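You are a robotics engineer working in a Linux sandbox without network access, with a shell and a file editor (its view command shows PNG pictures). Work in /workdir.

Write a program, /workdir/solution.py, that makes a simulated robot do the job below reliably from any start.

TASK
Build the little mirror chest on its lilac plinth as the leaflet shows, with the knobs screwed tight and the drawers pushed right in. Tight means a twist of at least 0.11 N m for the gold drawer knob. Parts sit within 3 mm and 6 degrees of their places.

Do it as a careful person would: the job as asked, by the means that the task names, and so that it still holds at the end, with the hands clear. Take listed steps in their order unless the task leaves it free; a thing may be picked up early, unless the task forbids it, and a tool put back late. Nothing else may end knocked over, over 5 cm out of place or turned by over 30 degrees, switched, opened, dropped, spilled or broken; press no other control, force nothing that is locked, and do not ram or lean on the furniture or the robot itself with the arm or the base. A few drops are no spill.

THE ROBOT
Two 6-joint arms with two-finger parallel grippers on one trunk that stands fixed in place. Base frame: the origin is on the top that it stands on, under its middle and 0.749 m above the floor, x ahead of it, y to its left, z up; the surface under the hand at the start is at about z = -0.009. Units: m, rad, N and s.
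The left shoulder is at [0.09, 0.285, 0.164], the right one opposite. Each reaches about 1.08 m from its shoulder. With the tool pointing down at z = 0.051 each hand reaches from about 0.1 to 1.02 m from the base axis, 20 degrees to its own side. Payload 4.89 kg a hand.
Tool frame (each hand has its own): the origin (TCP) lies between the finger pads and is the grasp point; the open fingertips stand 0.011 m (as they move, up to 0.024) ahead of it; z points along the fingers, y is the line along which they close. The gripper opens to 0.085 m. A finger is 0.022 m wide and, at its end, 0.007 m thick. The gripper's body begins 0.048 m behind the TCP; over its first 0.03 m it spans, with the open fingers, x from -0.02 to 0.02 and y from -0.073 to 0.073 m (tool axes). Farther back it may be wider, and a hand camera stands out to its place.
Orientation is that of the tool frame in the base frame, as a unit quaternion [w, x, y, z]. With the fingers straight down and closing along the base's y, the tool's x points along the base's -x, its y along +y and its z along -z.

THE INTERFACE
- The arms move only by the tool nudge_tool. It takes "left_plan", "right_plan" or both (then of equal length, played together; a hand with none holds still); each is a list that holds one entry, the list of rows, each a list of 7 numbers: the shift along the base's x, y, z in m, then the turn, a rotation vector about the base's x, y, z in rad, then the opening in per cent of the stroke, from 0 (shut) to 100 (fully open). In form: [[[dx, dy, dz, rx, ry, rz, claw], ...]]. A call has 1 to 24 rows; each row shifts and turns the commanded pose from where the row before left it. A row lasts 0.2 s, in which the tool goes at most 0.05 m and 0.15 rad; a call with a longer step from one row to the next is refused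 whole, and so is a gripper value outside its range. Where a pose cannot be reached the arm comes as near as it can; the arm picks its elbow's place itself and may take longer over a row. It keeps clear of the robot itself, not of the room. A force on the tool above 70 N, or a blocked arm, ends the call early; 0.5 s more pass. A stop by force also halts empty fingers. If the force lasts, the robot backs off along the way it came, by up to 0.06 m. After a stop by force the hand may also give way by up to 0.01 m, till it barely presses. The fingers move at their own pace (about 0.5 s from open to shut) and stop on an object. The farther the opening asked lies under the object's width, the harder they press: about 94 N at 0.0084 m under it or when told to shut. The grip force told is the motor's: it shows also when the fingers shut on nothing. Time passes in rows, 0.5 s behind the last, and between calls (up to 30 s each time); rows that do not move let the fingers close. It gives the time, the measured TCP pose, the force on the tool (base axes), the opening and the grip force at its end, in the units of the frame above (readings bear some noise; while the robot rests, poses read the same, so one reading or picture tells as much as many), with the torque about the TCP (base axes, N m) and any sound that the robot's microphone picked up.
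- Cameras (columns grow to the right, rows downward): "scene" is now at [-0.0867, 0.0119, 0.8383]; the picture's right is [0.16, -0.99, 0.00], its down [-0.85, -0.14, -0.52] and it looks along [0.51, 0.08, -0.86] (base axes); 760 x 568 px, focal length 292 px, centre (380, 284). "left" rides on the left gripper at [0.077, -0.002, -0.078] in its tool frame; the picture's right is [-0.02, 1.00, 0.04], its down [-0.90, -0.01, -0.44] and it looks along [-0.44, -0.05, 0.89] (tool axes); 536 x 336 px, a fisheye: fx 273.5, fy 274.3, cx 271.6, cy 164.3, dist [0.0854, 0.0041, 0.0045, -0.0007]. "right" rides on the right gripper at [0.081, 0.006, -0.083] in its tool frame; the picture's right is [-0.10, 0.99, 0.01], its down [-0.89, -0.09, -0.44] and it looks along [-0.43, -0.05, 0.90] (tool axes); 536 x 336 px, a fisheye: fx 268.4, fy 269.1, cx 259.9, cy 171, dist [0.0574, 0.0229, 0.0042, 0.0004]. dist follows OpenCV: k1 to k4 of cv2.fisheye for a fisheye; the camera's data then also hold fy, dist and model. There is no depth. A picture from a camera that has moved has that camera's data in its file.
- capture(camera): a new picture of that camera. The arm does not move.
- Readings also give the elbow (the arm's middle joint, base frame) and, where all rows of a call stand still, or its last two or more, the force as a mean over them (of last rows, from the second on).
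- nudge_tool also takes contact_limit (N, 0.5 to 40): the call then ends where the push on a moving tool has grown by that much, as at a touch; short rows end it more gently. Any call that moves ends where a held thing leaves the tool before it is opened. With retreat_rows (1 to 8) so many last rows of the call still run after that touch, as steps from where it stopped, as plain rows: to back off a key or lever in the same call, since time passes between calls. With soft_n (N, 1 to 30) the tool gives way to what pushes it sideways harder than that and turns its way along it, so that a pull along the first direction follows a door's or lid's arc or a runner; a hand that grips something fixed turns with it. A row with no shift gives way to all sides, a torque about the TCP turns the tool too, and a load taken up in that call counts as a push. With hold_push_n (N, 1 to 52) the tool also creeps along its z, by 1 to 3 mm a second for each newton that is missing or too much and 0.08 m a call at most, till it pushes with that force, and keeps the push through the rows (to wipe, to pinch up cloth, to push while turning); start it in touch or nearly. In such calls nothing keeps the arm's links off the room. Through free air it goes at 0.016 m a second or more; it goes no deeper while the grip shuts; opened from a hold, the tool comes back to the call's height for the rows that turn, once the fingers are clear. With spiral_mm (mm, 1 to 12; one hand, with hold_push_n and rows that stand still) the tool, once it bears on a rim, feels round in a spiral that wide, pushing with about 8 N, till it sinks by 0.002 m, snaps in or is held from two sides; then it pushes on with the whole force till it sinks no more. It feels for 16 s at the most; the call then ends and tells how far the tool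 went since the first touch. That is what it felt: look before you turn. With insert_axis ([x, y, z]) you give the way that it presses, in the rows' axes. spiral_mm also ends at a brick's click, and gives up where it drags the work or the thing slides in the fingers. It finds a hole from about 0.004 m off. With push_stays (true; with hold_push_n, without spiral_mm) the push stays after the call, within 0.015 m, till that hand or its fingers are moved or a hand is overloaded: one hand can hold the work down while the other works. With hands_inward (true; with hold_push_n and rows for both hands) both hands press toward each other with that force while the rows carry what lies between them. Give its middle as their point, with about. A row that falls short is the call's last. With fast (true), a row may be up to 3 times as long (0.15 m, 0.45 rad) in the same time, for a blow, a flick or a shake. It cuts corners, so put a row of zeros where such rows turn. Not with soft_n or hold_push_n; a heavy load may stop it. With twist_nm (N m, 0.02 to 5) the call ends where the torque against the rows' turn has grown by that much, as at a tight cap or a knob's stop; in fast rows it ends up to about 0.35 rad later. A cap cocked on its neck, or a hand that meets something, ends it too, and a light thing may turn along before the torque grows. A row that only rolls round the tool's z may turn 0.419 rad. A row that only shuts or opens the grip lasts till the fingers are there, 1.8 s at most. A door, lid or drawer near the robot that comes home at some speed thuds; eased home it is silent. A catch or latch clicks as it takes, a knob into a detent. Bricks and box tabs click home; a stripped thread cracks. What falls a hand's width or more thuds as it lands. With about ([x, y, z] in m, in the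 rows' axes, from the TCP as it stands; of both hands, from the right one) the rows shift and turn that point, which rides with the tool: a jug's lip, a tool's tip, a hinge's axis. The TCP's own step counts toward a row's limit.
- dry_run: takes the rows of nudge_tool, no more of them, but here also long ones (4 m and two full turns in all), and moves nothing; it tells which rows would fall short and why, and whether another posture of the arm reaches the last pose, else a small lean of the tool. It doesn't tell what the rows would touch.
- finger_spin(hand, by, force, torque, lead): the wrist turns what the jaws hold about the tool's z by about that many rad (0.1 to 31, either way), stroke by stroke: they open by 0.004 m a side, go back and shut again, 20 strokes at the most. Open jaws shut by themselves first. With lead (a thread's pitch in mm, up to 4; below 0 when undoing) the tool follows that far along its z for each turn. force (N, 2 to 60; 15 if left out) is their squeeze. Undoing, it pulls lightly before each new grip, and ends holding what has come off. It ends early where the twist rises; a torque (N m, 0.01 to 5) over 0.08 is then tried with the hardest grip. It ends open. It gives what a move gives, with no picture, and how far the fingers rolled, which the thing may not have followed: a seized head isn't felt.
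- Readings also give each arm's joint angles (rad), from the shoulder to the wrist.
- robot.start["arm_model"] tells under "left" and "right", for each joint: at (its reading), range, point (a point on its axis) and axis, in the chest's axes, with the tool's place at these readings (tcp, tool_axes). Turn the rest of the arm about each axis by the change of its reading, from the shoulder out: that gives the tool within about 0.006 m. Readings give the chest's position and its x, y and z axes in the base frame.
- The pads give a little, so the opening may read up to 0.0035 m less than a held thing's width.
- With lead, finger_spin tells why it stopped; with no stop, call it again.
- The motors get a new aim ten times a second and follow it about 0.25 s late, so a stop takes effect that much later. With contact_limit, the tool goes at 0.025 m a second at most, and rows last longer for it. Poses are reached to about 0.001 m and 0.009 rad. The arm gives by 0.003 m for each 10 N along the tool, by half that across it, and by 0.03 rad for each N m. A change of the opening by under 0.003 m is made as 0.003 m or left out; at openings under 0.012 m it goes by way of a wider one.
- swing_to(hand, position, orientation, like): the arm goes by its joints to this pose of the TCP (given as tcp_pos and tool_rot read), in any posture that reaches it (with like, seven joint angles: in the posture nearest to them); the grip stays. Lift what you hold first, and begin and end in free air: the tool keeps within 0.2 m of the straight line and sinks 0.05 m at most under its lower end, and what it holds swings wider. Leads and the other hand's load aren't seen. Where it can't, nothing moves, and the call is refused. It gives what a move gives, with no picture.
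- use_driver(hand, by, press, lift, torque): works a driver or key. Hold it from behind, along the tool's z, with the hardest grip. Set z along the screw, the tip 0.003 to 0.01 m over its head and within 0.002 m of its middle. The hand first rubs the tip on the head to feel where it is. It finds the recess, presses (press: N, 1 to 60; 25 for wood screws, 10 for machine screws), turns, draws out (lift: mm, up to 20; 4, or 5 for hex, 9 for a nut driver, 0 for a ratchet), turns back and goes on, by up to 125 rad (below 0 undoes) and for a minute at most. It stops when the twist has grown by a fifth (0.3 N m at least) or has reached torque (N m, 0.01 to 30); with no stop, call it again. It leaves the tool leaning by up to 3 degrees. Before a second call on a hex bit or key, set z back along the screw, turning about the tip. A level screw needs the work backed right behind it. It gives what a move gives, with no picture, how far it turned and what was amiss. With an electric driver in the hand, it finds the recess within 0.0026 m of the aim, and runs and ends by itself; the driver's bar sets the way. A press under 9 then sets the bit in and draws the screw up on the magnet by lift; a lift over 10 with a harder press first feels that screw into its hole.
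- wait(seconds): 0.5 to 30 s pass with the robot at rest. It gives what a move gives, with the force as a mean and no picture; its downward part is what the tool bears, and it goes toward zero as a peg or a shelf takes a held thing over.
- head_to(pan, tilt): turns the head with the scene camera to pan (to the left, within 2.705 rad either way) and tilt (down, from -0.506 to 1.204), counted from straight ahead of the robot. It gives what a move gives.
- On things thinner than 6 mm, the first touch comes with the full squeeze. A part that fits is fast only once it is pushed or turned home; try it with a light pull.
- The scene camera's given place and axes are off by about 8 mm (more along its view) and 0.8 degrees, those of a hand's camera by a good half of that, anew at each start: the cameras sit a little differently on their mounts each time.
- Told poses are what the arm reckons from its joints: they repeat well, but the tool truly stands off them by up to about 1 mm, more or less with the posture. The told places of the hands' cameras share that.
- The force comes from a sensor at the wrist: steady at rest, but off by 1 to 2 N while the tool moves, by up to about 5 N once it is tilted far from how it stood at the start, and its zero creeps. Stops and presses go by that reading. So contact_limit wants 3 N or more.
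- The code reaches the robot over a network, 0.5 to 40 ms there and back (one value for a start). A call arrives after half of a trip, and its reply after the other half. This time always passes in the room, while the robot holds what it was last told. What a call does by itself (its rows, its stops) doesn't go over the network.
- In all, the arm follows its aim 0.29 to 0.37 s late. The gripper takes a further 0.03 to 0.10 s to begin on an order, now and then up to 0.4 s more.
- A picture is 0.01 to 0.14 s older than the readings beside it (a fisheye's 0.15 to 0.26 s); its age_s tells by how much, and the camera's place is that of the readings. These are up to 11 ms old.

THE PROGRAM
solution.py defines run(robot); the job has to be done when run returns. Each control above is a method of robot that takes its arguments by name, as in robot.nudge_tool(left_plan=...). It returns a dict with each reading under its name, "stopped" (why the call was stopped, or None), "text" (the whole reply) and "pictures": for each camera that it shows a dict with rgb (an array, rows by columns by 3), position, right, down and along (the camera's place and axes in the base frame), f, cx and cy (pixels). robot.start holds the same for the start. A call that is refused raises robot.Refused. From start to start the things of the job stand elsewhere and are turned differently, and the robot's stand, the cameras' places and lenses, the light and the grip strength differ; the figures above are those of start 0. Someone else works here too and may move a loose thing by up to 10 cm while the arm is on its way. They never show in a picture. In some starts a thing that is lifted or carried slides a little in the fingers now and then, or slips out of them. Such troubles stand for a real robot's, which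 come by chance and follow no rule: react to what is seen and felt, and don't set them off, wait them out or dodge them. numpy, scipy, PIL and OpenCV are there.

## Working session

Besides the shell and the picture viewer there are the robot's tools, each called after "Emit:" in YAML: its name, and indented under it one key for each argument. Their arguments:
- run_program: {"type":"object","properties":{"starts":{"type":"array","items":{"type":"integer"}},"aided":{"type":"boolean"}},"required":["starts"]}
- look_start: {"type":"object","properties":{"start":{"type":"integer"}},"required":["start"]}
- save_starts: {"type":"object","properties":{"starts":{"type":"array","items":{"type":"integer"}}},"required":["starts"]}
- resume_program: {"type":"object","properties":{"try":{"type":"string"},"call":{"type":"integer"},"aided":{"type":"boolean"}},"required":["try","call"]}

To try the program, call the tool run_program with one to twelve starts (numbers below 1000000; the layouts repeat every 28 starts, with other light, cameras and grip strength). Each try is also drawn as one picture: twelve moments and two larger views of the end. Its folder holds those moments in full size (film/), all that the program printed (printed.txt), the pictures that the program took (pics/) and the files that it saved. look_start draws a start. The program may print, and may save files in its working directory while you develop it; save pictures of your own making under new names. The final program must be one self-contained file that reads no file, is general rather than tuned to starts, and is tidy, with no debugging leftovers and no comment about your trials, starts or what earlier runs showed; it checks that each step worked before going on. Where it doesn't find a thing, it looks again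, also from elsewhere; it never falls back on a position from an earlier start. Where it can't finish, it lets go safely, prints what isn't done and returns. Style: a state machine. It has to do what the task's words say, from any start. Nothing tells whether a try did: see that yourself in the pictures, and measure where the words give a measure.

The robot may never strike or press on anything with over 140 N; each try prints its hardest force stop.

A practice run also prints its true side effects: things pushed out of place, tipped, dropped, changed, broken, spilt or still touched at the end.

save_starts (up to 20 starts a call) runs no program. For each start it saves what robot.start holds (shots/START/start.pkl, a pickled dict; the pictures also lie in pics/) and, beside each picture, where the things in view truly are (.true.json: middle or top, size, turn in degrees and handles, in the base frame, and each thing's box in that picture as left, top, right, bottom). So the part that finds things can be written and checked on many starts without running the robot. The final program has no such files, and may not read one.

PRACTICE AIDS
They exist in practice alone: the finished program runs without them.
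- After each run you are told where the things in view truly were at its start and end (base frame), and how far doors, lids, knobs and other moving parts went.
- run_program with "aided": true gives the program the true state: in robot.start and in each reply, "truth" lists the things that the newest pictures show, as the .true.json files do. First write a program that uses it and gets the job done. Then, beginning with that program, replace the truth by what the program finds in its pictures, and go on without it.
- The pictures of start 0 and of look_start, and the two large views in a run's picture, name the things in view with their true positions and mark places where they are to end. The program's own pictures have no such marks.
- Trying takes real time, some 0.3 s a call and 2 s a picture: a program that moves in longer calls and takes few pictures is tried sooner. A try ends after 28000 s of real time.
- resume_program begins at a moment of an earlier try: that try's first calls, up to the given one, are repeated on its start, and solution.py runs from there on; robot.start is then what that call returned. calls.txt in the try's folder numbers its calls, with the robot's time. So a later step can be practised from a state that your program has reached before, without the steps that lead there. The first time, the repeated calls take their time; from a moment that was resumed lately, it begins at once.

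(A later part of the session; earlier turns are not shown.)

Emit:
run_program:
  starts: [55,51,52,53,57,58,63,64,67,69,70,78]

```text
start 55: the program ran to its end; ended at 2357 s after 1396 calls; force stops 0; side effects: none; picture: runs/041_start55/film.png
truly, at the start (base frame, m): lilac chest plinth middle [0.293, 0.077, 0.008], turned -84.0 degrees; short chest wall middle [0.199, 0.414, 0.035], turned 100.0 degrees; short chest wall middle [0.209, 0.356, 0.035], turned 100.0 degrees; short chest wall middle [0.219, 0.299, 0.035], turned 100.0 degrees; short chest wall middle [0.228, 0.242, 0.035], turned 100.0 degrees; long chest wall middle [0.298, 0.342, 0.035], turned 100.0 degrees; lilac chest top middle [0.481, 0.355, 0.013], turned -177.0 degrees; floral chest drawer middle [0.354, -0.093, 0.041], turned -88.0 degrees; floral chest drawer middle [0.377, -0.184, 0.041], turned -107.0 degrees; floral chest drawer middle [0.277, -0.294, 0.041], turned -61.0 degrees; grooved mirror post middle [0.454, -0.088, 0.052], turned 13.0 degrees; grooved mirror post middle [0.477, -0.295, 0.052], turned -169.0 degrees; acrylic mirror pane middle [0.466, -0.192, 0.042], turned 97.0 degrees; lilac heart rail middle [0.45, 0.093, 0.022], turned -80.0 degrees; gold drawer knob middle [0.135, -0.044, 0.009], turned -102.0 degrees; gold drawer knob middle [0.267, -0.134, 0.009], turned -40.0 degrees
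truly, at the end (base frame, m): lilac chest plinth middle [0.293, 0.109, 0.008], turned 6.0 degrees; short chest wall middle [0.391, 0.114, 0.039], turned 6.0 degrees; short chest wall middle [0.326, 0.107, 0.039], turned -174.0 degrees; short chest wall middle [0.261, 0.1, 0.039], turned 6.0 degrees; short chest wall middle [0.196, 0.093, 0.039], turned 6.0 degrees; lilac chest top middle [0.294, 0.109, 0.078], turned 6.0 degrees; floral chest drawer middle [0.293, 0.103, 0.039], turned 6.0 degrees; floral chest drawer middle [0.359, 0.109, 0.039], turned 6.0 degrees; floral chest drawer middle [0.229, 0.096, 0.039], turned 6.0 degrees; grooved mirror post middle [0.35, 0.135, 0.126], turned -174.0 degrees; grooved mirror post middle [0.234, 0.124, 0.126], turned 6.0 degrees; acrylic mirror pane middle [0.292, 0.129, 0.128], turned -174.0 degrees; lilac heart rail middle [0.292, 0.129, 0.188], turned -175.0 degrees; gold drawer knob middle [0.297, 0.06, 0.039], turned 6.0 degrees; gold drawer knob middle [0.363, 0.067, 0.039], turned 6.0 degrees; gold drawer knob middle [0.233, 0.053, 0.039], turned -174.0 degrees
DELIVER: the pane slipped out of the fingers
The chest is built.

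start 51: the program ran to its end; ended at 2319 s after 1343 calls; force stops 0; side effects: none; picture: runs/041_start51/film.png
truly, at the start (base frame, m): lilac chest plinth middle [0.295, 0.048, 0.005], turned -19.0 degrees; short chest wall middle [0.313, 0.401, 0.029], turned 97.0 degrees; short chest wall middle [0.319, 0.349, 0.029], turned 97.0 degrees; short chest wall middle [0.326, 0.297, 0.029], turned 97.0 degrees; short chest wall middle [0.333, 0.245, 0.029], turned 97.0 degrees; long chest wall middle [0.399, 0.333, 0.029], turned 97.0 degrees; lilac chest top middle [0.562, 0.259, 0.01], turned 71.0 degrees; floral chest drawer middle [0.344, -0.111, 0.035], turned 34.0 degrees; floral chest drawer middle [0.366, -0.272, 0.035], turned 66.0 degrees; floral chest drawer middle [0.233, -0.327, 0.035], turned 140.0 degrees; grooved mirror post middle [0.423, -0.114, 0.045], turned 112.0 degrees; grooved mirror post middle [0.465, -0.297, 0.045], turned 100.0 degrees; acrylic mirror pane middle [0.444, -0.206, 0.036], turned 103.0 degrees; lilac heart rail middle [0.429, 0.011, 0.017], turned -102.0 degrees; gold drawer knob middle [0.325, -0.179, 0.006], turned -101.0 degrees; gold drawer knob middle [0.206, -0.193, 0.006], turned -89.0 degrees
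truly, at the end (base frame, m): lilac chest plinth middle [0.264, 0.107, 0.005], turned 0.0 degrees; short chest wall middle [0.176, 0.101, 0.033], turned -180.0 degrees; long chest wall middle [0.264, 0.142, 0.033], turned -180.0 degrees; lilac chest top middle [0.265, 0.107, 0.068], turned 0.0 degrees; floral chest drawer middle [0.264, 0.101, 0.034], turned 0.0 degrees; floral chest drawer middle [0.205, 0.101, 0.034], turned 0.0 degrees; floral chest drawer middle [0.323, 0.102, 0.034], turned 0.0 degrees; grooved mirror post middle [0.317, 0.126, 0.112], turned -179.0 degrees; grooved mirror post middle [0.212, 0.125, 0.112], turned 0.0 degrees; acrylic mirror pane middle [0.264, 0.125, 0.114], turned 1.0 degrees; lilac heart rail middle [0.264, 0.126, 0.168], turned -179.0 degrees; gold drawer knob middle [0.323, 0.063, 0.034], turned 0.0 degrees; gold drawer knob middle [0.264, 0.062, 0.034], turned 0.0 degrees; gold drawer knob middle [0.206, 0.062, 0.034], turned 0.0 degrees
DELIVER: the drawer slipped out of the fingers
The chest is built.

start 52: the program ran to its end; ended at 2293 s after 1316 calls; force stops 0; side effects: none; picture: runs/041_start52/film.png
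truly, at the start (base frame, m): lilac chest plinth middle [0.269, 0.151, 0.008], turned -85.0 degrees; short chest wall middle [0.189, 0.492, 0.033], turned 106.0 degrees; short chest wall middle [0.205, 0.438, 0.033], turned 106.0 degrees; short chest wall middle [0.221, 0.384, 0.033], turned 106.0 degrees; short chest wall middle [0.237, 0.33, 0.033], turned 106.0 degrees; long chest wall middle [0.293, 0.435, 0.033], turned 106.0 degrees; lilac chest top middle [0.569, 0.313, 0.013], turned 106.0 degrees; floral chest drawer middle [0.256, -0.04, 0.04], turned -135.0 degrees; floral chest drawer middle [0.277, -0.184, 0.04], turned 30.0 degrees; floral chest drawer middle [0.233, -0.318, 0.04], turned -21.0 degrees; grooved mirror post middle [0.376, -0.106, 0.05], turned 0.0 degrees; grooved mirror post middle [0.355, -0.306, 0.05], turned 76.0 degrees; acrylic mirror pane middle [0.366, -0.206, 0.04], turned 84.0 degrees; lilac heart rail middle [0.39, 0.017, 0.021], turned 69.0 degrees; gold drawer knob middle [0.096, 0.013, 0.009], turned 49.0 degrees; gold drawer knob middle [0.154, -0.158, 0.009], turned 129.0 degrees
truly, at the end (base frame, m): lilac chest plinth middle [0.235, 0.202, 0.008], turned 6.0 degrees; short chest wall middle [0.33, 0.207, 0.037], turned 6.0 degrees; short chest wall middle [0.267, 0.2, 0.037], turned 6.0 degrees; short chest wall middle [0.204, 0.194, 0.037], turned 6.0 degrees; short chest wall middle [0.141, 0.187, 0.037], turned -174.0 degrees; lilac chest top middle [0.235, 0.202, 0.075], turned 6.0 degrees; floral chest drawer middle [0.235, 0.196, 0.038], turned 6.0 degrees; floral chest drawer middle [0.172, 0.189, 0.038], turned 6.0 degrees; floral chest drawer middle [0.298, 0.203, 0.038], turned 6.0 degrees; grooved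 mirror post middle [0.177, 0.217, 0.122], turned 6.0 degrees; grooved mirror post middle [0.29, 0.228, 0.122], turned -174.0 degrees; acrylic mirror pane middle [0.233, 0.222, 0.124], turned -174.0 degrees; lilac heart rail middle [0.233, 0.223, 0.182], turned 6.0 degrees; gold drawer knob middle [0.176, 0.148, 0.038], turned 6.0 degrees; gold drawer knob middle [0.239, 0.154, 0.038], turned 6.0 degrees; gold drawer knob middle [0.302, 0.161, 0.038], turned 6.0 degrees
DELIVER: the top slipped out of the fingers
FETCH: the knob is not between the fingers
The chest is built.

start 53: the program ran to its end; ended at 2110 s after 1200 calls; force stops 0; side effects: none; picture: runs/041_start53/film.png
truly, at the start (base frame, m): lilac chest plinth middle [0.26, 0.064, 0.0], turned -13.0 degrees; short chest wall middle [0.211, 0.399, 0.024], turned 84.0 degrees; short chest wall middle [0.205, 0.347, 0.024], turned 84.0 degrees; short chest wall middle [0.199, 0.295, 0.024], turned 84.0 degrees; short chest wall middle [0.194, 0.242, 0.024], turned 84.0 degrees; long chest wall middle [0.279, 0.313, 0.024], turned 84.0 degrees; lilac chest top middle [0.462, 0.262, 0.005], turned -161.0 degrees; floral chest drawer middle [0.232, -0.045, 0.03], turned -12.0 degrees; floral chest drawer middle [0.412, -0.083, 0.03], turned -108.0 degrees; floral chest drawer middle [0.304, -0.238, 0.03], turned -99.0 degrees; grooved mirror post middle [0.459, -0.178, 0.04], turned 70.0 degrees; grooved mirror post middle [0.393, -0.354, 0.04], turned -29.0 degrees; acrylic mirror pane middle [0.426, -0.266, 0.03], turned 70.0 degrees; lilac heart rail middle [0.402, 0.103, 0.012], turned -76.0 degrees; gold drawer knob middle [0.241, -0.121, 0.001], turned -86.0 degrees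; gold drawer knob middle [0.233, -0.25, 0.001], turned -105.0 degrees
truly, at the end (base frame, m): lilac chest plinth middle [0.229, 0.102, 0.0], turned 8.0 degrees; short chest wall middle [0.318, 0.11, 0.028], turned -172.0 degrees; short chest wall middle [0.259, 0.102, 0.028], turned -172.0 degrees; short chest wall middle [0.201, 0.094, 0.028], turned -172.0 degrees; short chest wall middle [0.142, 0.086, 0.028], turned -172.0 degrees; lilac chest top middle [0.229, 0.103, 0.063], turned 8.0 degrees; floral chest drawer middle [0.172, 0.089, 0.028], turned 8.0 degrees; floral chest drawer middle [0.289, 0.105, 0.028], turned 7.0 degrees; floral chest drawer middle [0.23, 0.096, 0.028], turned 7.0 degrees; grooved mirror post middle [0.175, 0.114, 0.107], turned 8.0 degrees; grooved mirror post middle [0.279, 0.129, 0.107], turned -172.0 degrees; acrylic mirror pane middle [0.227, 0.122, 0.108], turned -173.0 degrees; lilac heart rail middle [0.228, 0.122, 0.162], turned -172.0 degrees; gold drawer knob middle [0.294, 0.066, 0.028], turned 7.0 degrees; gold drawer knob middle [0.177, 0.051, 0.028], turned 8.0 degrees; gold drawer knob middle [0.235, 0.058, 0.028], turned -172.0 degrees
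DELIVER: the right arm fell short of its aim
DELIVER: the right arm fell short of its aim
DELIVER: the right arm fell short of its aim
DELIVER: the right arm fell short of its aim
DELIVER: the right arm fell short of its aim
The chest is built.

start 57: the program ran to its end; ended at 2193 s after 1258 calls; force stops 0; side effects: none; picture: runs/041_start57/film.png
truly, at the start (base frame, m): lilac chest plinth middle [0.252, 0.088, 0.008], turned 90.0 degrees; short chest wall middle [0.242, 0.424, 0.034], turned 91.0 degrees; short chest wall middle [0.243, 0.366, 0.034], turned 91.0 degrees; short chest wall middle [0.245, 0.307, 0.034], turned -90.0 degrees; short chest wall middle [0.246, 0.248, 0.034], turned 91.0 degrees; long chest wall middle [0.33, 0.338, 0.034], turned 91.0 degrees; lilac chest top middle [0.474, 0.38, 0.013], turned 87.0 degrees; floral chest drawer middle [0.318, -0.109, 0.041], turned -85.0 degrees; floral chest drawer middle [0.316, -0.214, 0.041], turned -128.0 degrees; floral chest drawer middle [0.24, -0.295, 0.041], turned 88.0 degrees; grooved mirror post middle [0.426, -0.128, 0.052], turned 93.0 degrees; grooved mirror post middle [0.437, -0.337, 0.052], turned -81.0 degrees; acrylic mirror pane middle [0.431, -0.232, 0.042], turned 93.0 degrees; lilac heart rail middle [0.39, 0.064, 0.021], turned 12.0 degrees; gold drawer knob middle [0.199, -0.099, 0.009], turned -75.0 degrees; gold drawer knob middle [0.239, -0.234, 0.009], turned -81.0 degrees
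truly, at the end (base frame, m): lilac chest plinth middle [0.253, -0.014, 0.008], turned 125.0 degrees; short chest wall middle [0.201, 0.07, 0.039], turned -55.0 degrees; short chest wall middle [0.239, 0.016, 0.039], turned -55.0 degrees; short chest wall middle [0.277, -0.038, 0.039], turned 125.0 degrees; long chest wall middle [0.221, -0.037, 0.039], turned 125.0 degrees; lilac chest top middle [0.253, -0.014, 0.078], turned 125.0 degrees; floral chest drawer middle [0.296, -0.064, 0.039], turned 125.0 degrees; floral chest drawer middle [0.221, 0.044, 0.039], turned 124.0 degrees; floral chest drawer middle [0.259, -0.011, 0.039], turned 125.0 degrees; grooved mirror post middle [0.269, -0.075, 0.127], turned 124.0 degrees; grooved mirror post middle [0.203, 0.022, 0.127], turned -55.0 degrees; acrylic mirror pane middle [0.236, -0.026, 0.129], turned -55.0 degrees; lilac heart rail middle [0.236, -0.026, 0.189], turned 125.0 degrees; gold drawer knob middle [0.294, 0.014, 0.039], turned 125.0 degrees; gold drawer knob middle [0.256, 0.068, 0.039], turned -56.0 degrees
The chest is built.

start 58: the program ran to its end; ended at 2473 s after 1421 calls; force stops 0; side effects: none; picture: runs/041_start58/film.png
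truly, at the start (base frame, m): lilac chest plinth middle [0.326, 0.119, 0.002], turned -90.0 degrees; short chest wall middle [0.299, 0.434, 0.026], turned 95.0 degrees; short chest wall middle [0.304, 0.383, 0.026], turned 95.0 degrees; short chest wall middle [0.309, 0.331, 0.026], turned 95.0 degrees; short chest wall middle [0.314, 0.279, 0.026], turned 95.0 degrees; long chest wall middle [0.382, 0.364, 0.026], turned 95.0 degrees; lilac chest top middle [0.515, 0.45, 0.007], turned 175.0 degrees; floral chest drawer middle [0.322, -0.08, 0.032], turned 87.0 degrees; floral chest drawer middle [0.316, -0.153, 0.032], turned -71.0 degrees; floral chest drawer middle [0.216, -0.277, 0.032], turned -4.0 degrees; grooved mirror post middle [0.45, -0.023, 0.042], turned -113.0 degrees; grooved mirror post middle [0.397, -0.201, 0.042], turned -12.0 degrees; acrylic mirror pane middle [0.423, -0.112, 0.033], turned 74.0 degrees; lilac heart rail middle [0.451, 0.295, 0.014], turned 92.0 degrees; gold drawer knob middle [0.173, 0.051, 0.003], turned 168.0 degrees; gold drawer knob middle [0.253, -0.135, 0.003], turned -154.0 degrees
truly, at the end (base frame, m): lilac chest plinth middle [0.264, 0.143, 0.002], turned 0.0 degrees; short chest wall middle [0.352, 0.138, 0.03], turned 0.0 degrees; short chest wall middle [0.293, 0.139, 0.03], turned 0.0 degrees; short chest wall middle [0.235, 0.139, 0.03], turned 180.0 degrees; short chest wall middle [0.176, 0.139, 0.03], turned 0.0 degrees; lilac chest top middle [0.264, 0.143, 0.065], turned 0.0 degrees; floral chest drawer middle [0.322, 0.137, 0.03], turned 0.0 degrees; floral chest drawer middle [0.205, 0.138, 0.03], turned 0.0 degrees; floral chest drawer middle [0.264, 0.137, 0.03], turned -1.0 degrees; grooved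 mirror post middle [0.316, 0.161, 0.108], turned 180.0 degrees; grooved mirror post middle [0.212, 0.162, 0.108], turned 0.0 degrees; acrylic mirror pane middle [0.264, 0.162, 0.11], turned 0.0 degrees; lilac heart rail middle [0.264, 0.162, 0.163], turned 0.0 degrees; gold drawer knob middle [0.322, 0.099, 0.03], turned 0.0 degrees; gold drawer knob middle [0.205, 0.099, 0.03], turned 0.0 degrees; gold drawer knob middle [0.263, 0.099, 0.03], turned -1.0 degrees
DELIVER: the top slipped out of the fingers
FETCH: the knob is not between the fingers
The chest is built.

start 63: the program ran to its end; ended at 3022 s after 1715 calls; force stops 0; side effects: none; picture: runs/041_start63/film.png
truly, at the start (base frame, m): lilac chest plinth middle [0.307, -0.003, 0.003], turned -23.0 degrees; short chest wall middle [0.149, 0.264, 0.028], turned 110.0 degrees; short chest wall middle [0.167, 0.214, 0.028], turned 110.0 degrees; short chest wall middle [0.185, 0.164, 0.028], turned 110.0 degrees; short chest wall middle [0.203, 0.114, 0.028], turned 111.0 degrees; long chest wall middle [0.249, 0.215, 0.028], turned 110.0 degrees; lilac chest top middle [0.521, 0.36, 0.008], turned 176.0 degrees; floral chest drawer middle [0.304, -0.12, 0.034], turned -83.0 degrees; floral chest drawer middle [0.246, -0.166, 0.034], turned 88.0 degrees; floral chest drawer middle [0.276, -0.239, 0.034], turned 84.0 degrees; grooved mirror post middle [0.455, -0.136, 0.043], turned 178.0 degrees; grooved mirror post middle [0.428, -0.323, 0.043], turned -8.0 degrees; acrylic mirror pane middle [0.441, -0.23, 0.034], turned 82.0 degrees; lilac heart rail middle [0.382, 0.176, 0.016], turned -16.0 degrees; gold drawer knob middle [0.253, -0.093, 0.004], turned -157.0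 degrees; gold drawer knob middle [0.216, -0.223, 0.004], turned -77.0 degrees
truly, at the end (base frame, m): lilac chest plinth middle [0.197, -0.098, 0.003], turned 111.0 degrees; short chest wall middle [0.17, -0.012, 0.031], turned 111.0 degrees; short chest wall middle [0.191, -0.068, 0.031], turned -69.0 degrees; long chest wall middle [0.164, -0.111, 0.031], turned -69.0 degrees; lilac chest top middle [0.197, -0.098, 0.067], turned 111.0 degrees; floral chest drawer middle [0.182, -0.041, 0.032], turned 111.0 degrees; floral chest drawer middle [0.203, -0.096, 0.032], turned 111.0 degrees; grooved mirror post middle [0.199, -0.154, 0.111], turned 111.0 degrees; grooved mirror post middle [0.161, -0.055, 0.111], turned -69.0 degrees; acrylic mirror pane middle [0.18, -0.105, 0.113], turned 111.0 degrees; lilac heart rail middle [0.18, -0.104, 0.167], turned 111.0 degrees; gold drawer knob middle [0.24, -0.082, 0.032], turned -69.0 degrees; gold drawer knob middle [0.218, -0.027, 0.032], turned 111.0 degrees
DELIVER: the drawer slipped out of the fingers
DELIVER: the short wall slipped out of the fingers
DELIVER: the rail slipped out of the fingers
The chest is built.

start 64: the program ran to its end; ended at 2448 s after 1321 calls; force stops 0; side effects: none; picture: runs/041_start64/film.png
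truly, at the start (base frame, m): lilac chest plinth middle [0.293, 0.033, 0.004], turned -89.0 degrees; short chest wall middle [0.197, 0.425, 0.028], turned 75.0 degrees; short chest wall middle [0.183, 0.374, 0.028], turned -106.0 degrees; short chest wall middle [0.17, 0.322, 0.028], turned 75.0 degrees; short chest wall middle [0.157, 0.271, 0.028], turned -104.0 degrees; long chest wall middle [0.252, 0.329, 0.028], turned 75.0 degrees; lilac chest top middle [0.442, 0.288, 0.009], turned -175.0 degrees; floral chest drawer middle [0.344, -0.132, 0.034], turned -100.0 degrees; floral chest drawer middle [0.325, -0.229, 0.034], turned 31.0 degrees; floral chest drawer middle [0.276, -0.309, 0.034], turned 103.0 degrees; grooved mirror post middle [0.396, -0.202, 0.044], turned 4.0 degrees; grooved mirror post middle [0.4, -0.392, 0.044], turned -93.0 degrees; acrylic mirror pane middle [0.398, -0.297, 0.035], turned 91.0 degrees; lilac heart rail middle [0.443, -0.048, 0.016], turned 65.0 degrees; gold drawer knob middle [0.125, 0.002, 0.005], turned -104.0 degrees; gold drawer knob middle [0.171, -0.139, 0.005], turned -66.0 degrees
truly, at the end (base frame, m): lilac chest plinth middle [0.297, 0.11, 0.004], turned 3.0 degrees; short chest wall middle [0.208, 0.101, 0.032], turned -178.0 degrees; long chest wall middle [0.295, 0.146, 0.032], turned 3.0 degrees; lilac chest top middle [0.297, 0.111, 0.067], turned 3.0 degrees; floral chest drawer middle [0.297, 0.104, 0.032], turned 3.0 degrees; floral chest drawer middle [0.237, 0.101, 0.032], turned 3.0 degrees; floral chest drawer middle [0.356, 0.107, 0.032], turned 3.0 degrees; grooved mirror post middle [0.243, 0.127, 0.112], turned 2.0 degrees; grooved mirror post middle [0.349, 0.132, 0.112], turned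 -177.0 degrees; acrylic mirror pane middle [0.296, 0.129, 0.113], turned -177.0 degrees; lilac heart rail middle [0.295, 0.13, 0.167], turned 3.0 degrees; gold drawer knob middle [0.358, 0.068, 0.032], turned 3.0 degrees; gold drawer knob middle [0.239, 0.062, 0.032], turned 3.0 degrees; gold drawer knob middle [0.299, 0.065, 0.032], turned 3.0 degrees
DELIVER: the short wall met something above its place
DELIVER: the short wall met something above its place
The chest is built.

start 67: the program ran to its end; ended at 3172 s after 1876 calls; force stops 0; side effects: none; picture: runs/041_start67/film.png
truly, at the start (base frame, m): lilac chest plinth middle [0.312, 0.085, 0.0], turned 119.0 degrees; short chest wall middle [0.243, 0.39, 0.023], turned 110.0 degrees; short chest wall middle [0.261, 0.341, 0.023], turned 110.0 degrees; short chest wall middle [0.278, 0.292, 0.023], turned 110.0 degrees; short chest wall middle [0.296, 0.243, 0.023], turned 110.0 degrees; long chest wall middle [0.341, 0.342, 0.023], turned 110.0 degrees; lilac chest top middle [0.657, 0.279, 0.004], turned -111.0 degrees; floral chest drawer middle [0.31, -0.085, 0.029], turned -148.0 degrees; floral chest drawer middle [0.174, -0.234, 0.029], turned -71.0 degrees; floral chest drawer middle [0.264, -0.387, 0.029], turned 42.0 degrees; grooved mirror post middle [0.379, -0.129, 0.039], turned -82.0 degrees; grooved mirror post middle [0.422, -0.31, 0.039], turned -80.0 degrees; acrylic mirror pane middle [0.4, -0.219, 0.03], turned 103.0 degrees; lilac heart rail middle [0.431, 0.107, 0.012], turned -94.0 degrees; gold drawer knob middle [0.236, -0.081, 0.001], turned -113.0 degrees; gold drawer knob middle [0.267, -0.148, 0.001], turned -65.0 degrees
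truly, at the end (base frame, m): lilac chest plinth middle [0.201, 0.02, 0.0], turned 112.0 degrees; short chest wall middle [0.173, 0.104, 0.027], turned -68.0 degrees; short chest wall middle [0.194, 0.049, 0.027], turned 112.0 degrees; short chest wall middle [0.216, -0.005, 0.027], turned 112.0 degrees; short chest wall middle [0.238, -0.059, 0.027], turned 112.0 degrees; long chest wall middle [0.168, 0.007, 0.027], turned 112.0 degrees; lilac chest top middle [0.201, 0.02, 0.062], turned 112.0 degrees; floral chest drawer middle [0.228, -0.032, 0.028], turned 112.0 degrees; floral chest drawer middle [0.206, 0.023, 0.028], turned 112.0 degrees; floral chest drawer middle [0.184, 0.077, 0.028], turned 112.0 degrees; grooved mirror post middle [0.203, -0.035, 0.105], turned 111.0 degrees; grooved mirror post middle [0.164, 0.061, 0.105], turned -68.0 degrees; acrylic mirror pane middle [0.184, 0.013, 0.107], turned 112.0 degrees; lilac heart rail middle [0.184, 0.013, 0.16], turned 112.0 degrees; gold drawer knob middle [0.264, -0.018, 0.028], turned -68.0 degrees; gold drawer knob middle [0.22, 0.091, 0.028], turned 112.0 degrees
FETCH: the drawer is not between the fingers
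DELIVER: the drawer slipped out of the fingers
FETCH: the drawer is not between the fingers
FETCH: the drawer is not between the fingers
DELIVER: the drawer slipped out of the fingers
The chest is built.

start 69: the program ran to its end; ended at 2531 s after 1443 calls; force stops 0; side effects: none; picture: runs/041_start69/film.png
truly, at the start (base frame, m): lilac chest plinth middle [0.392, 0.03, 0.006], turned -68.0 degrees; short chest wall middle [0.332, 0.431, 0.03], turned 85.0 degrees; short chest wall middle [0.328, 0.378, 0.03], turned 85.0 degrees; short chest wall middle [0.324, 0.326, 0.03], turned -95.0 degrees; short chest wall middle [0.319, 0.273, 0.03], turned 85.0 degrees; long chest wall middle [0.403, 0.346, 0.03], turned 85.0 degrees; lilac chest top middle [0.575, 0.384, 0.011], turned -31.0 degrees; floral chest drawer middle [0.34, -0.146, 0.037], turned -105.0 degrees; floral chest drawer middle [0.32, -0.242, 0.037], turned -151.0 degrees; floral chest drawer middle [0.267, -0.383, 0.037], turned 80.0 degrees; grooved mirror post middle [0.403, -0.171, 0.046], turned -2.0 degrees; grooved mirror post middle [0.416, -0.359, 0.046], turned 4.0 degrees; acrylic mirror pane middle [0.409, -0.265, 0.037], turned 94.0 degrees; lilac heart rail middle [0.144, 0.21, 0.019], turned 42.0 degrees; gold drawer knob middle [0.224, -0.048, 0.007], turned -29.0 degrees; gold drawer knob middle [0.181, -0.24, 0.007], turned -117.0 degrees
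truly, at the end (base frame, m): lilac chest plinth middle [0.395, 0.045, 0.006], turned -92.0 degrees; short chest wall middle [0.387, -0.044, 0.034], turned 88.0 degrees; short chest wall middle [0.389, 0.016, 0.034], turned 88.0 degrees; short chest wall middle [0.391, 0.075, 0.034], turned -92.0 degrees; short chest wall middle [0.393, 0.134, 0.034], turned 88.0 degrees; lilac chest top middle [0.395, 0.045, 0.07], turned -92.0 degrees; floral chest drawer middle [0.391, 0.105, 0.035], turned -92.0 degrees; floral chest drawer middle [0.389, 0.046, 0.035], turned -92.0 degrees; floral chest drawer middle [0.387, -0.013, 0.035], turned -92.0 degrees; grooved mirror post middle [0.412, -0.008, 0.114], turned 88.0 degrees; grooved mirror post middle [0.415, 0.098, 0.114], turned -92.0 degrees; acrylic mirror pane middle [0.413, 0.045, 0.115], turned -92.0 degrees; lilac heart rail middle [0.413, 0.045, 0.169], turned -92.0 degrees; gold drawer knob middle [0.35, 0.047, 0.035], turned 88.0 degrees; gold drawer knob middle [0.352, 0.107, 0.035], turned -92.0 degrees; gold drawer knob middle [0.348, -0.012, 0.035], turned -92.0 degrees
FETCH: the drawer is not between the fingers
DELIVER: the post slipped out of the fingers
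The chest is built.

start 70: the program ran to its end; ended at 2336 s after 1361 calls; force stops 0; side effects: none; picture: runs/041_start70/film.png
truly, at the start (base frame, m): lilac chest plinth middle [0.253, -0.027, 0.006], turned -85.0 degrees; short chest wall middle [0.128, 0.277, 0.031], turned 131.0 degrees; short chest wall middle [0.163, 0.237, 0.031], turned 131.0 degrees; short chest wall middle [0.198, 0.197, 0.031], turned 130.0 degrees; short chest wall middle [0.232, 0.157, 0.031], turned 131.0 degrees; long chest wall middle [0.239, 0.268, 0.031], turned 131.0 degrees; lilac chest top middle [0.431, 0.431, 0.011], turned 94.0 degrees; floral chest drawer middle [0.378, -0.056, 0.037], turned -167.0 degrees; floral chest drawer middle [0.436, -0.174, 0.037], turned -62.0 degrees; floral chest drawer middle [0.3, -0.375, 0.037], turned -138.0 degrees; grooved mirror post middle [0.413, -0.262, 0.046], turned -12.0 degrees; grooved mirror post middle [0.394, -0.451, 0.046], turned -106.0 degrees; acrylic mirror pane middle [0.404, -0.356, 0.037], turned 84.0 degrees; lilac heart rail middle [0.374, 0.056, 0.019], turned 123.0 degrees; gold drawer knob middle [0.146, -0.069, 0.007], turned -94.0 degrees; gold drawer knob middle [0.282, -0.151, 0.007], turned -122.0 degrees
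truly, at the end (base frame, m): lilac chest plinth middle [0.26, -0.072, 0.006], turned 141.0 degrees; short chest wall middle [0.193, -0.012, 0.034], turned -39.0 degrees; short chest wall middle [0.24, -0.05, 0.034], turned 141.0 degrees; short chest wall middle [0.286, -0.087, 0.034], turned 141.0 degrees; short chest wall middle [0.333, -0.124, 0.034], turned 141.0 degrees; long chest wall middle [0.238, -0.1, 0.034], turned -39.0 degrees; lilac chest top middle [0.26, -0.072, 0.07], turned 141.0 degrees; floral chest drawer middle [0.264, -0.068, 0.035], turned 142.0 degrees; floral chest drawer middle [0.31, -0.104, 0.035], turned 142.0 degrees; floral chest drawer middle [0.218, -0.03, 0.035], turned 143.0 degrees; grooved mirror post middle [0.29, -0.12, 0.114], turned 141.0 degrees; grooved mirror post middle [0.207, -0.053, 0.114], turned -39.0 degrees; acrylic mirror pane middle [0.249, -0.086, 0.116], turned -39.0 degrees; lilac heart rail middle [0.248, -0.086, 0.17], turned -38.0 degrees; gold drawer knob middle [0.334, -0.073, 0.035], turned -38.0 degrees; gold drawer knob middle [0.242, 0.001, 0.035], turned 143.0 degrees
FETCH: the knob is not between the fingers
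The chest is built.

start 78: the program ran to its end; ended at 2327 s after 1321 calls; force stops 0; side effects: none; picture: runs/041_start78/film.png
truly, at the start (base frame, m): lilac chest plinth middle [0.144, -0.074, 0.002], turned -90.0 degrees; short chest wall middle [0.035, 0.286, 0.029], turned 107.0 degrees; short chest wall middle [0.051, 0.231, 0.029], turned 107.0 degrees; short chest wall middle [0.068, 0.175, 0.029], turned 107.0 degrees; short chest wall middle [0.084, 0.12, 0.029], turned 107.0 degrees; long chest wall middle [0.14, 0.227, 0.029], turned 107.0 degrees; lilac chest top middle [0.351, 0.218, 0.007], turned -97.0 degrees; floral chest drawer middle [0.268, -0.125, 0.035], turned -93.0 degrees; floral chest drawer middle [0.255, -0.267, 0.035], turned -74.0 degrees; floral chest drawer middle [0.28, -0.371, 0.035], turned 54.0 degrees; grooved mirror post middle [0.391, -0.184, 0.046], turned -80.0 degrees; grooved mirror post middle [0.407, -0.389, 0.046], turned -85.0 degrees; acrylic mirror pane middle [0.399, -0.286, 0.036], turned 94.0 degrees; lilac heart rail middle [0.29, -0.006, 0.016], turned -150.0 degrees; gold drawer knob middle [0.095, -0.212, 0.003], turned -48.0 degrees; gold drawer knob middle [0.166, -0.3, 0.003], turned -46.0 degrees
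truly, at the end (base frame, m): lilac chest plinth middle [0.2, -0.103, 0.002], turned 151.0 degrees; short chest wall middle [0.118, -0.051, 0.033], turned 151.0 degrees; short chest wall middle [0.174, -0.083, 0.033], turned -29.0 degrees; short chest wall middle [0.287, -0.147, 0.033], turned -29.0 degrees; long chest wall middle [0.181, -0.137, 0.033], turned 151.0 degrees; lilac chest top middle [0.2, -0.104, 0.071], turned 151.0 degrees; floral chest drawer middle [0.203, -0.098, 0.033], turned 151.0 degrees; floral chest drawer middle [0.147, -0.066, 0.033], turned 151.0 degrees; grooved mirror post middle [0.24, -0.15, 0.119], turned 150.0 degrees; grooved mirror post middle [0.14, -0.093, 0.119], turned -29.0 degrees; acrylic mirror pane middle [0.191, -0.121, 0.121], turned 150.0 degrees; lilac heart rail middle [0.191, -0.121, 0.18], turned -30.0 degrees; gold drawer knob middle [0.223, -0.061, 0.033], turned -29.0 degrees; gold drawer knob middle [0.167, -0.029, 0.033], turned 151.0 degrees
The chest is built.
```

```bash
cd /workdir; ls runs | tail -14; for d in runs/041_*; do echo -n "${d:14}: "; awk '/tighten/{t=1} / stroke /{if(t){l=$NF}; t=0} /== CHECK/{if(l!=""){printf "%s ",l; l=""}}' $d/log.txt; echo; done; grep -h "rack?" runs/041_*/log.txt | head -40
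```

```text
fake22
fake23
fake24
fake25
fake26
fake27
fake3
fake39
fake4
fake5
fake6
fake7
fake8
fake9
51: 0.25] 0.38] 0.29] 
52: 0.53] 0.61] 0.49] 
53: 0.46] 0.42] 0.76] 
55: 0.54] 0.46] 0.61] 
57: 0.41] 0.42] 0.56] 
58: 0.61] 0.52] 0.51] 
63: 0.24] 0.25] 0.25] 
64: 0.41] 0.47] 0.5] 
67: 0.36] 0.55] 0.31] 
69: 0.25] 0.42] 0.35] 
70: 0.44] 0.48] 0.44] 
78: 0.54] 0.52] 0.59] 
  160 #100   rack? long wall 0.86 0.55
  221 #143   rack? short wall 0.91 0.8
  267 #177   rack? short wall 0.93 0.63
  311 #209   rack? short wall 0.88 0.7
  354 #240   rack? short wall 0.87 0.58
 2121 #1214   rack? post 0.97 0.68
 2178 #1251   rack? post 0.95 0.77
 2218 #1280   rack? pane 0.97 0.4
  166 #102   rack? long wall 0.95 0.63
  244 #150   rack? short wall 0.82 0.61
  290 #181   rack? short wall 0.83 0.56
  345 #220   rack? short wall 0.96 0.45
  394 #251   rack? short wall 0.95 0.82
 2092 #1202   rack? post 0.94 0.73
 2138 #1234   rack? post 0.91 0.53
 2185 #1261   rack? pane 0.96 0.63
  163 #99   rack? long wall 0.76 0.67
  227 #146   rack? short wall 0.84 0.49
  278 #180   rack? short wall 0.83 0.58
  330 #212   rack? short wall 0.87 0.6
  392 #248   rack? short wall 0.93 0.38
 1832 #1029   rack? post 0.98 0.49
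 1894 #1072   rack? post 0.95 0.82
 1949 #1105   rack? pane 0.96 0.32
  191 #118   rack? long wall 0.87 0.69
  281 #175   rack? short wall 0.81 0.65
  334 #209   rack? short wall 0.85 0.53
  380 #240   rack? short wall 0.92 0.52
  434 #275   rack? short wall 0.94 0.41
 1882 #1125   rack? post 0.84 0.76
 1954 #1173   rack? post 0.94 0.79
 2000 #1207   rack? pane 0.92 0.54
  229 #138   rack? long wall 0.74 0.65
  294 #182   rack? short wall 0.82 0.63
  346 #219   rack? short wall 0.69 0.55
  410 #254   rack? short wall 0.76 0.55
  456 #288   rack? short wall 0.86 0.67
 1971 #1119   rack? post 0.89 0.66
 2025 #1159   rack? post 0.97 0.6
 2070 #1192   rack? pane 0.95 0.63
```

```bash
cd /workdir; wc -l src/*.py; cat dev/build.py; diff -rq src /tmp/src_run041
```

```text
   113 src/a_poses.py
   211 src/b_shapes.py
   238 src/c_parts.py
   214 src/d_arm.py
   196 src/e_desk.py
   295 src/f_views.py
   316 src/g_search.py
   264 src/h_plans.py
   381 src/i_lookout.py
   464 src/j_skills.py
   211 src/k_builder.py
  2903 total
"""python3 dev/build.py final | EXP.py [RUN CALL|STATE_INDEX]"""
import sys,glob,pickle,base64,re
src=''.join(open(f).read() for f in sorted(glob.glob('/workdir/src/*.py')))
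def records(path):
    with open(path,'rb') as f:
        while True:
            try: yield pickle.load(f)
            except EOFError: return
if __name__=='__main__':
    if sys.argv[1]=='final': src=''.join(l for l in src.splitlines(True) if not l.rstrip().endswith('#!'))
    else:
        src+=open('/workdir/dev/hooks.py').read()+'\nRESUME=None\n'
        if len(sys.argv)>2:
            S=[s for s in records(glob.glob(f'/workdir/runs/{sys.argv[2]}/states.pkl')[0]) if s[0]==int(sys.argv[3])][-1 if len(sys.argv)<5 else int(sys.argv[4])]; print('resume',S[:2])
            src+='RESUME=%r\n'%base64.b64encode(pickle.dumps(S))
        src+=''.join(open('/workdir/dev/'+f).read() for f in sys.argv[1].split(',') if f!='dev')
        if len(sys.argv)>2 and sys.argv[1]=='dev': src+='def run(robot):\n    b,state=restore(robot); b.run(State[state])\n'
    compile(src,'solution.py','exec'); open('/workdir/solution.py','w').write(src)
```

```bash
cd /workdir; grep -h "rack?" runs/041_*/log.txt | awk '{d=$NF-$(NF-1); if(d>-0.1) print}' ; for s in 53 64 67; do echo "--- $s"; cat runs/041_start$s/printed.txt | head -40; done
```

```text
  163 #99   rack? long wall 0.76 0.67
 1882 #1125   rack? post 0.84 0.76
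  229 #138   rack? long wall 0.74 0.65
  169 #103   rack? long wall 0.76 0.82
 2312 #1323   rack? post 0.82 0.72
  383 #214   rack? long wall 0.63 0.79
  465 #262   rack? short wall 0.58 0.6
 2719 #1522   rack? post 0.84 0.76
--- 53
DELIVER: the right arm fell short of its aim
DELIVER: the right arm fell short of its aim
DELIVER: the right arm fell short of its aim
DELIVER: the right arm fell short of its aim
DELIVER: the right arm fell short of its aim
The chest is built.
--- 64
DELIVER: the short wall met something above its place
DELIVER: the short wall met something above its place
The chest is built.
--- 67
FETCH: the drawer is not between the fingers
DELIVER: the drawer slipped out of the fingers
FETCH: the drawer is not between the fingers
FETCH: the drawer is not between the fingers
DELIVER: the drawer slipped out of the fingers
The chest is built.
```

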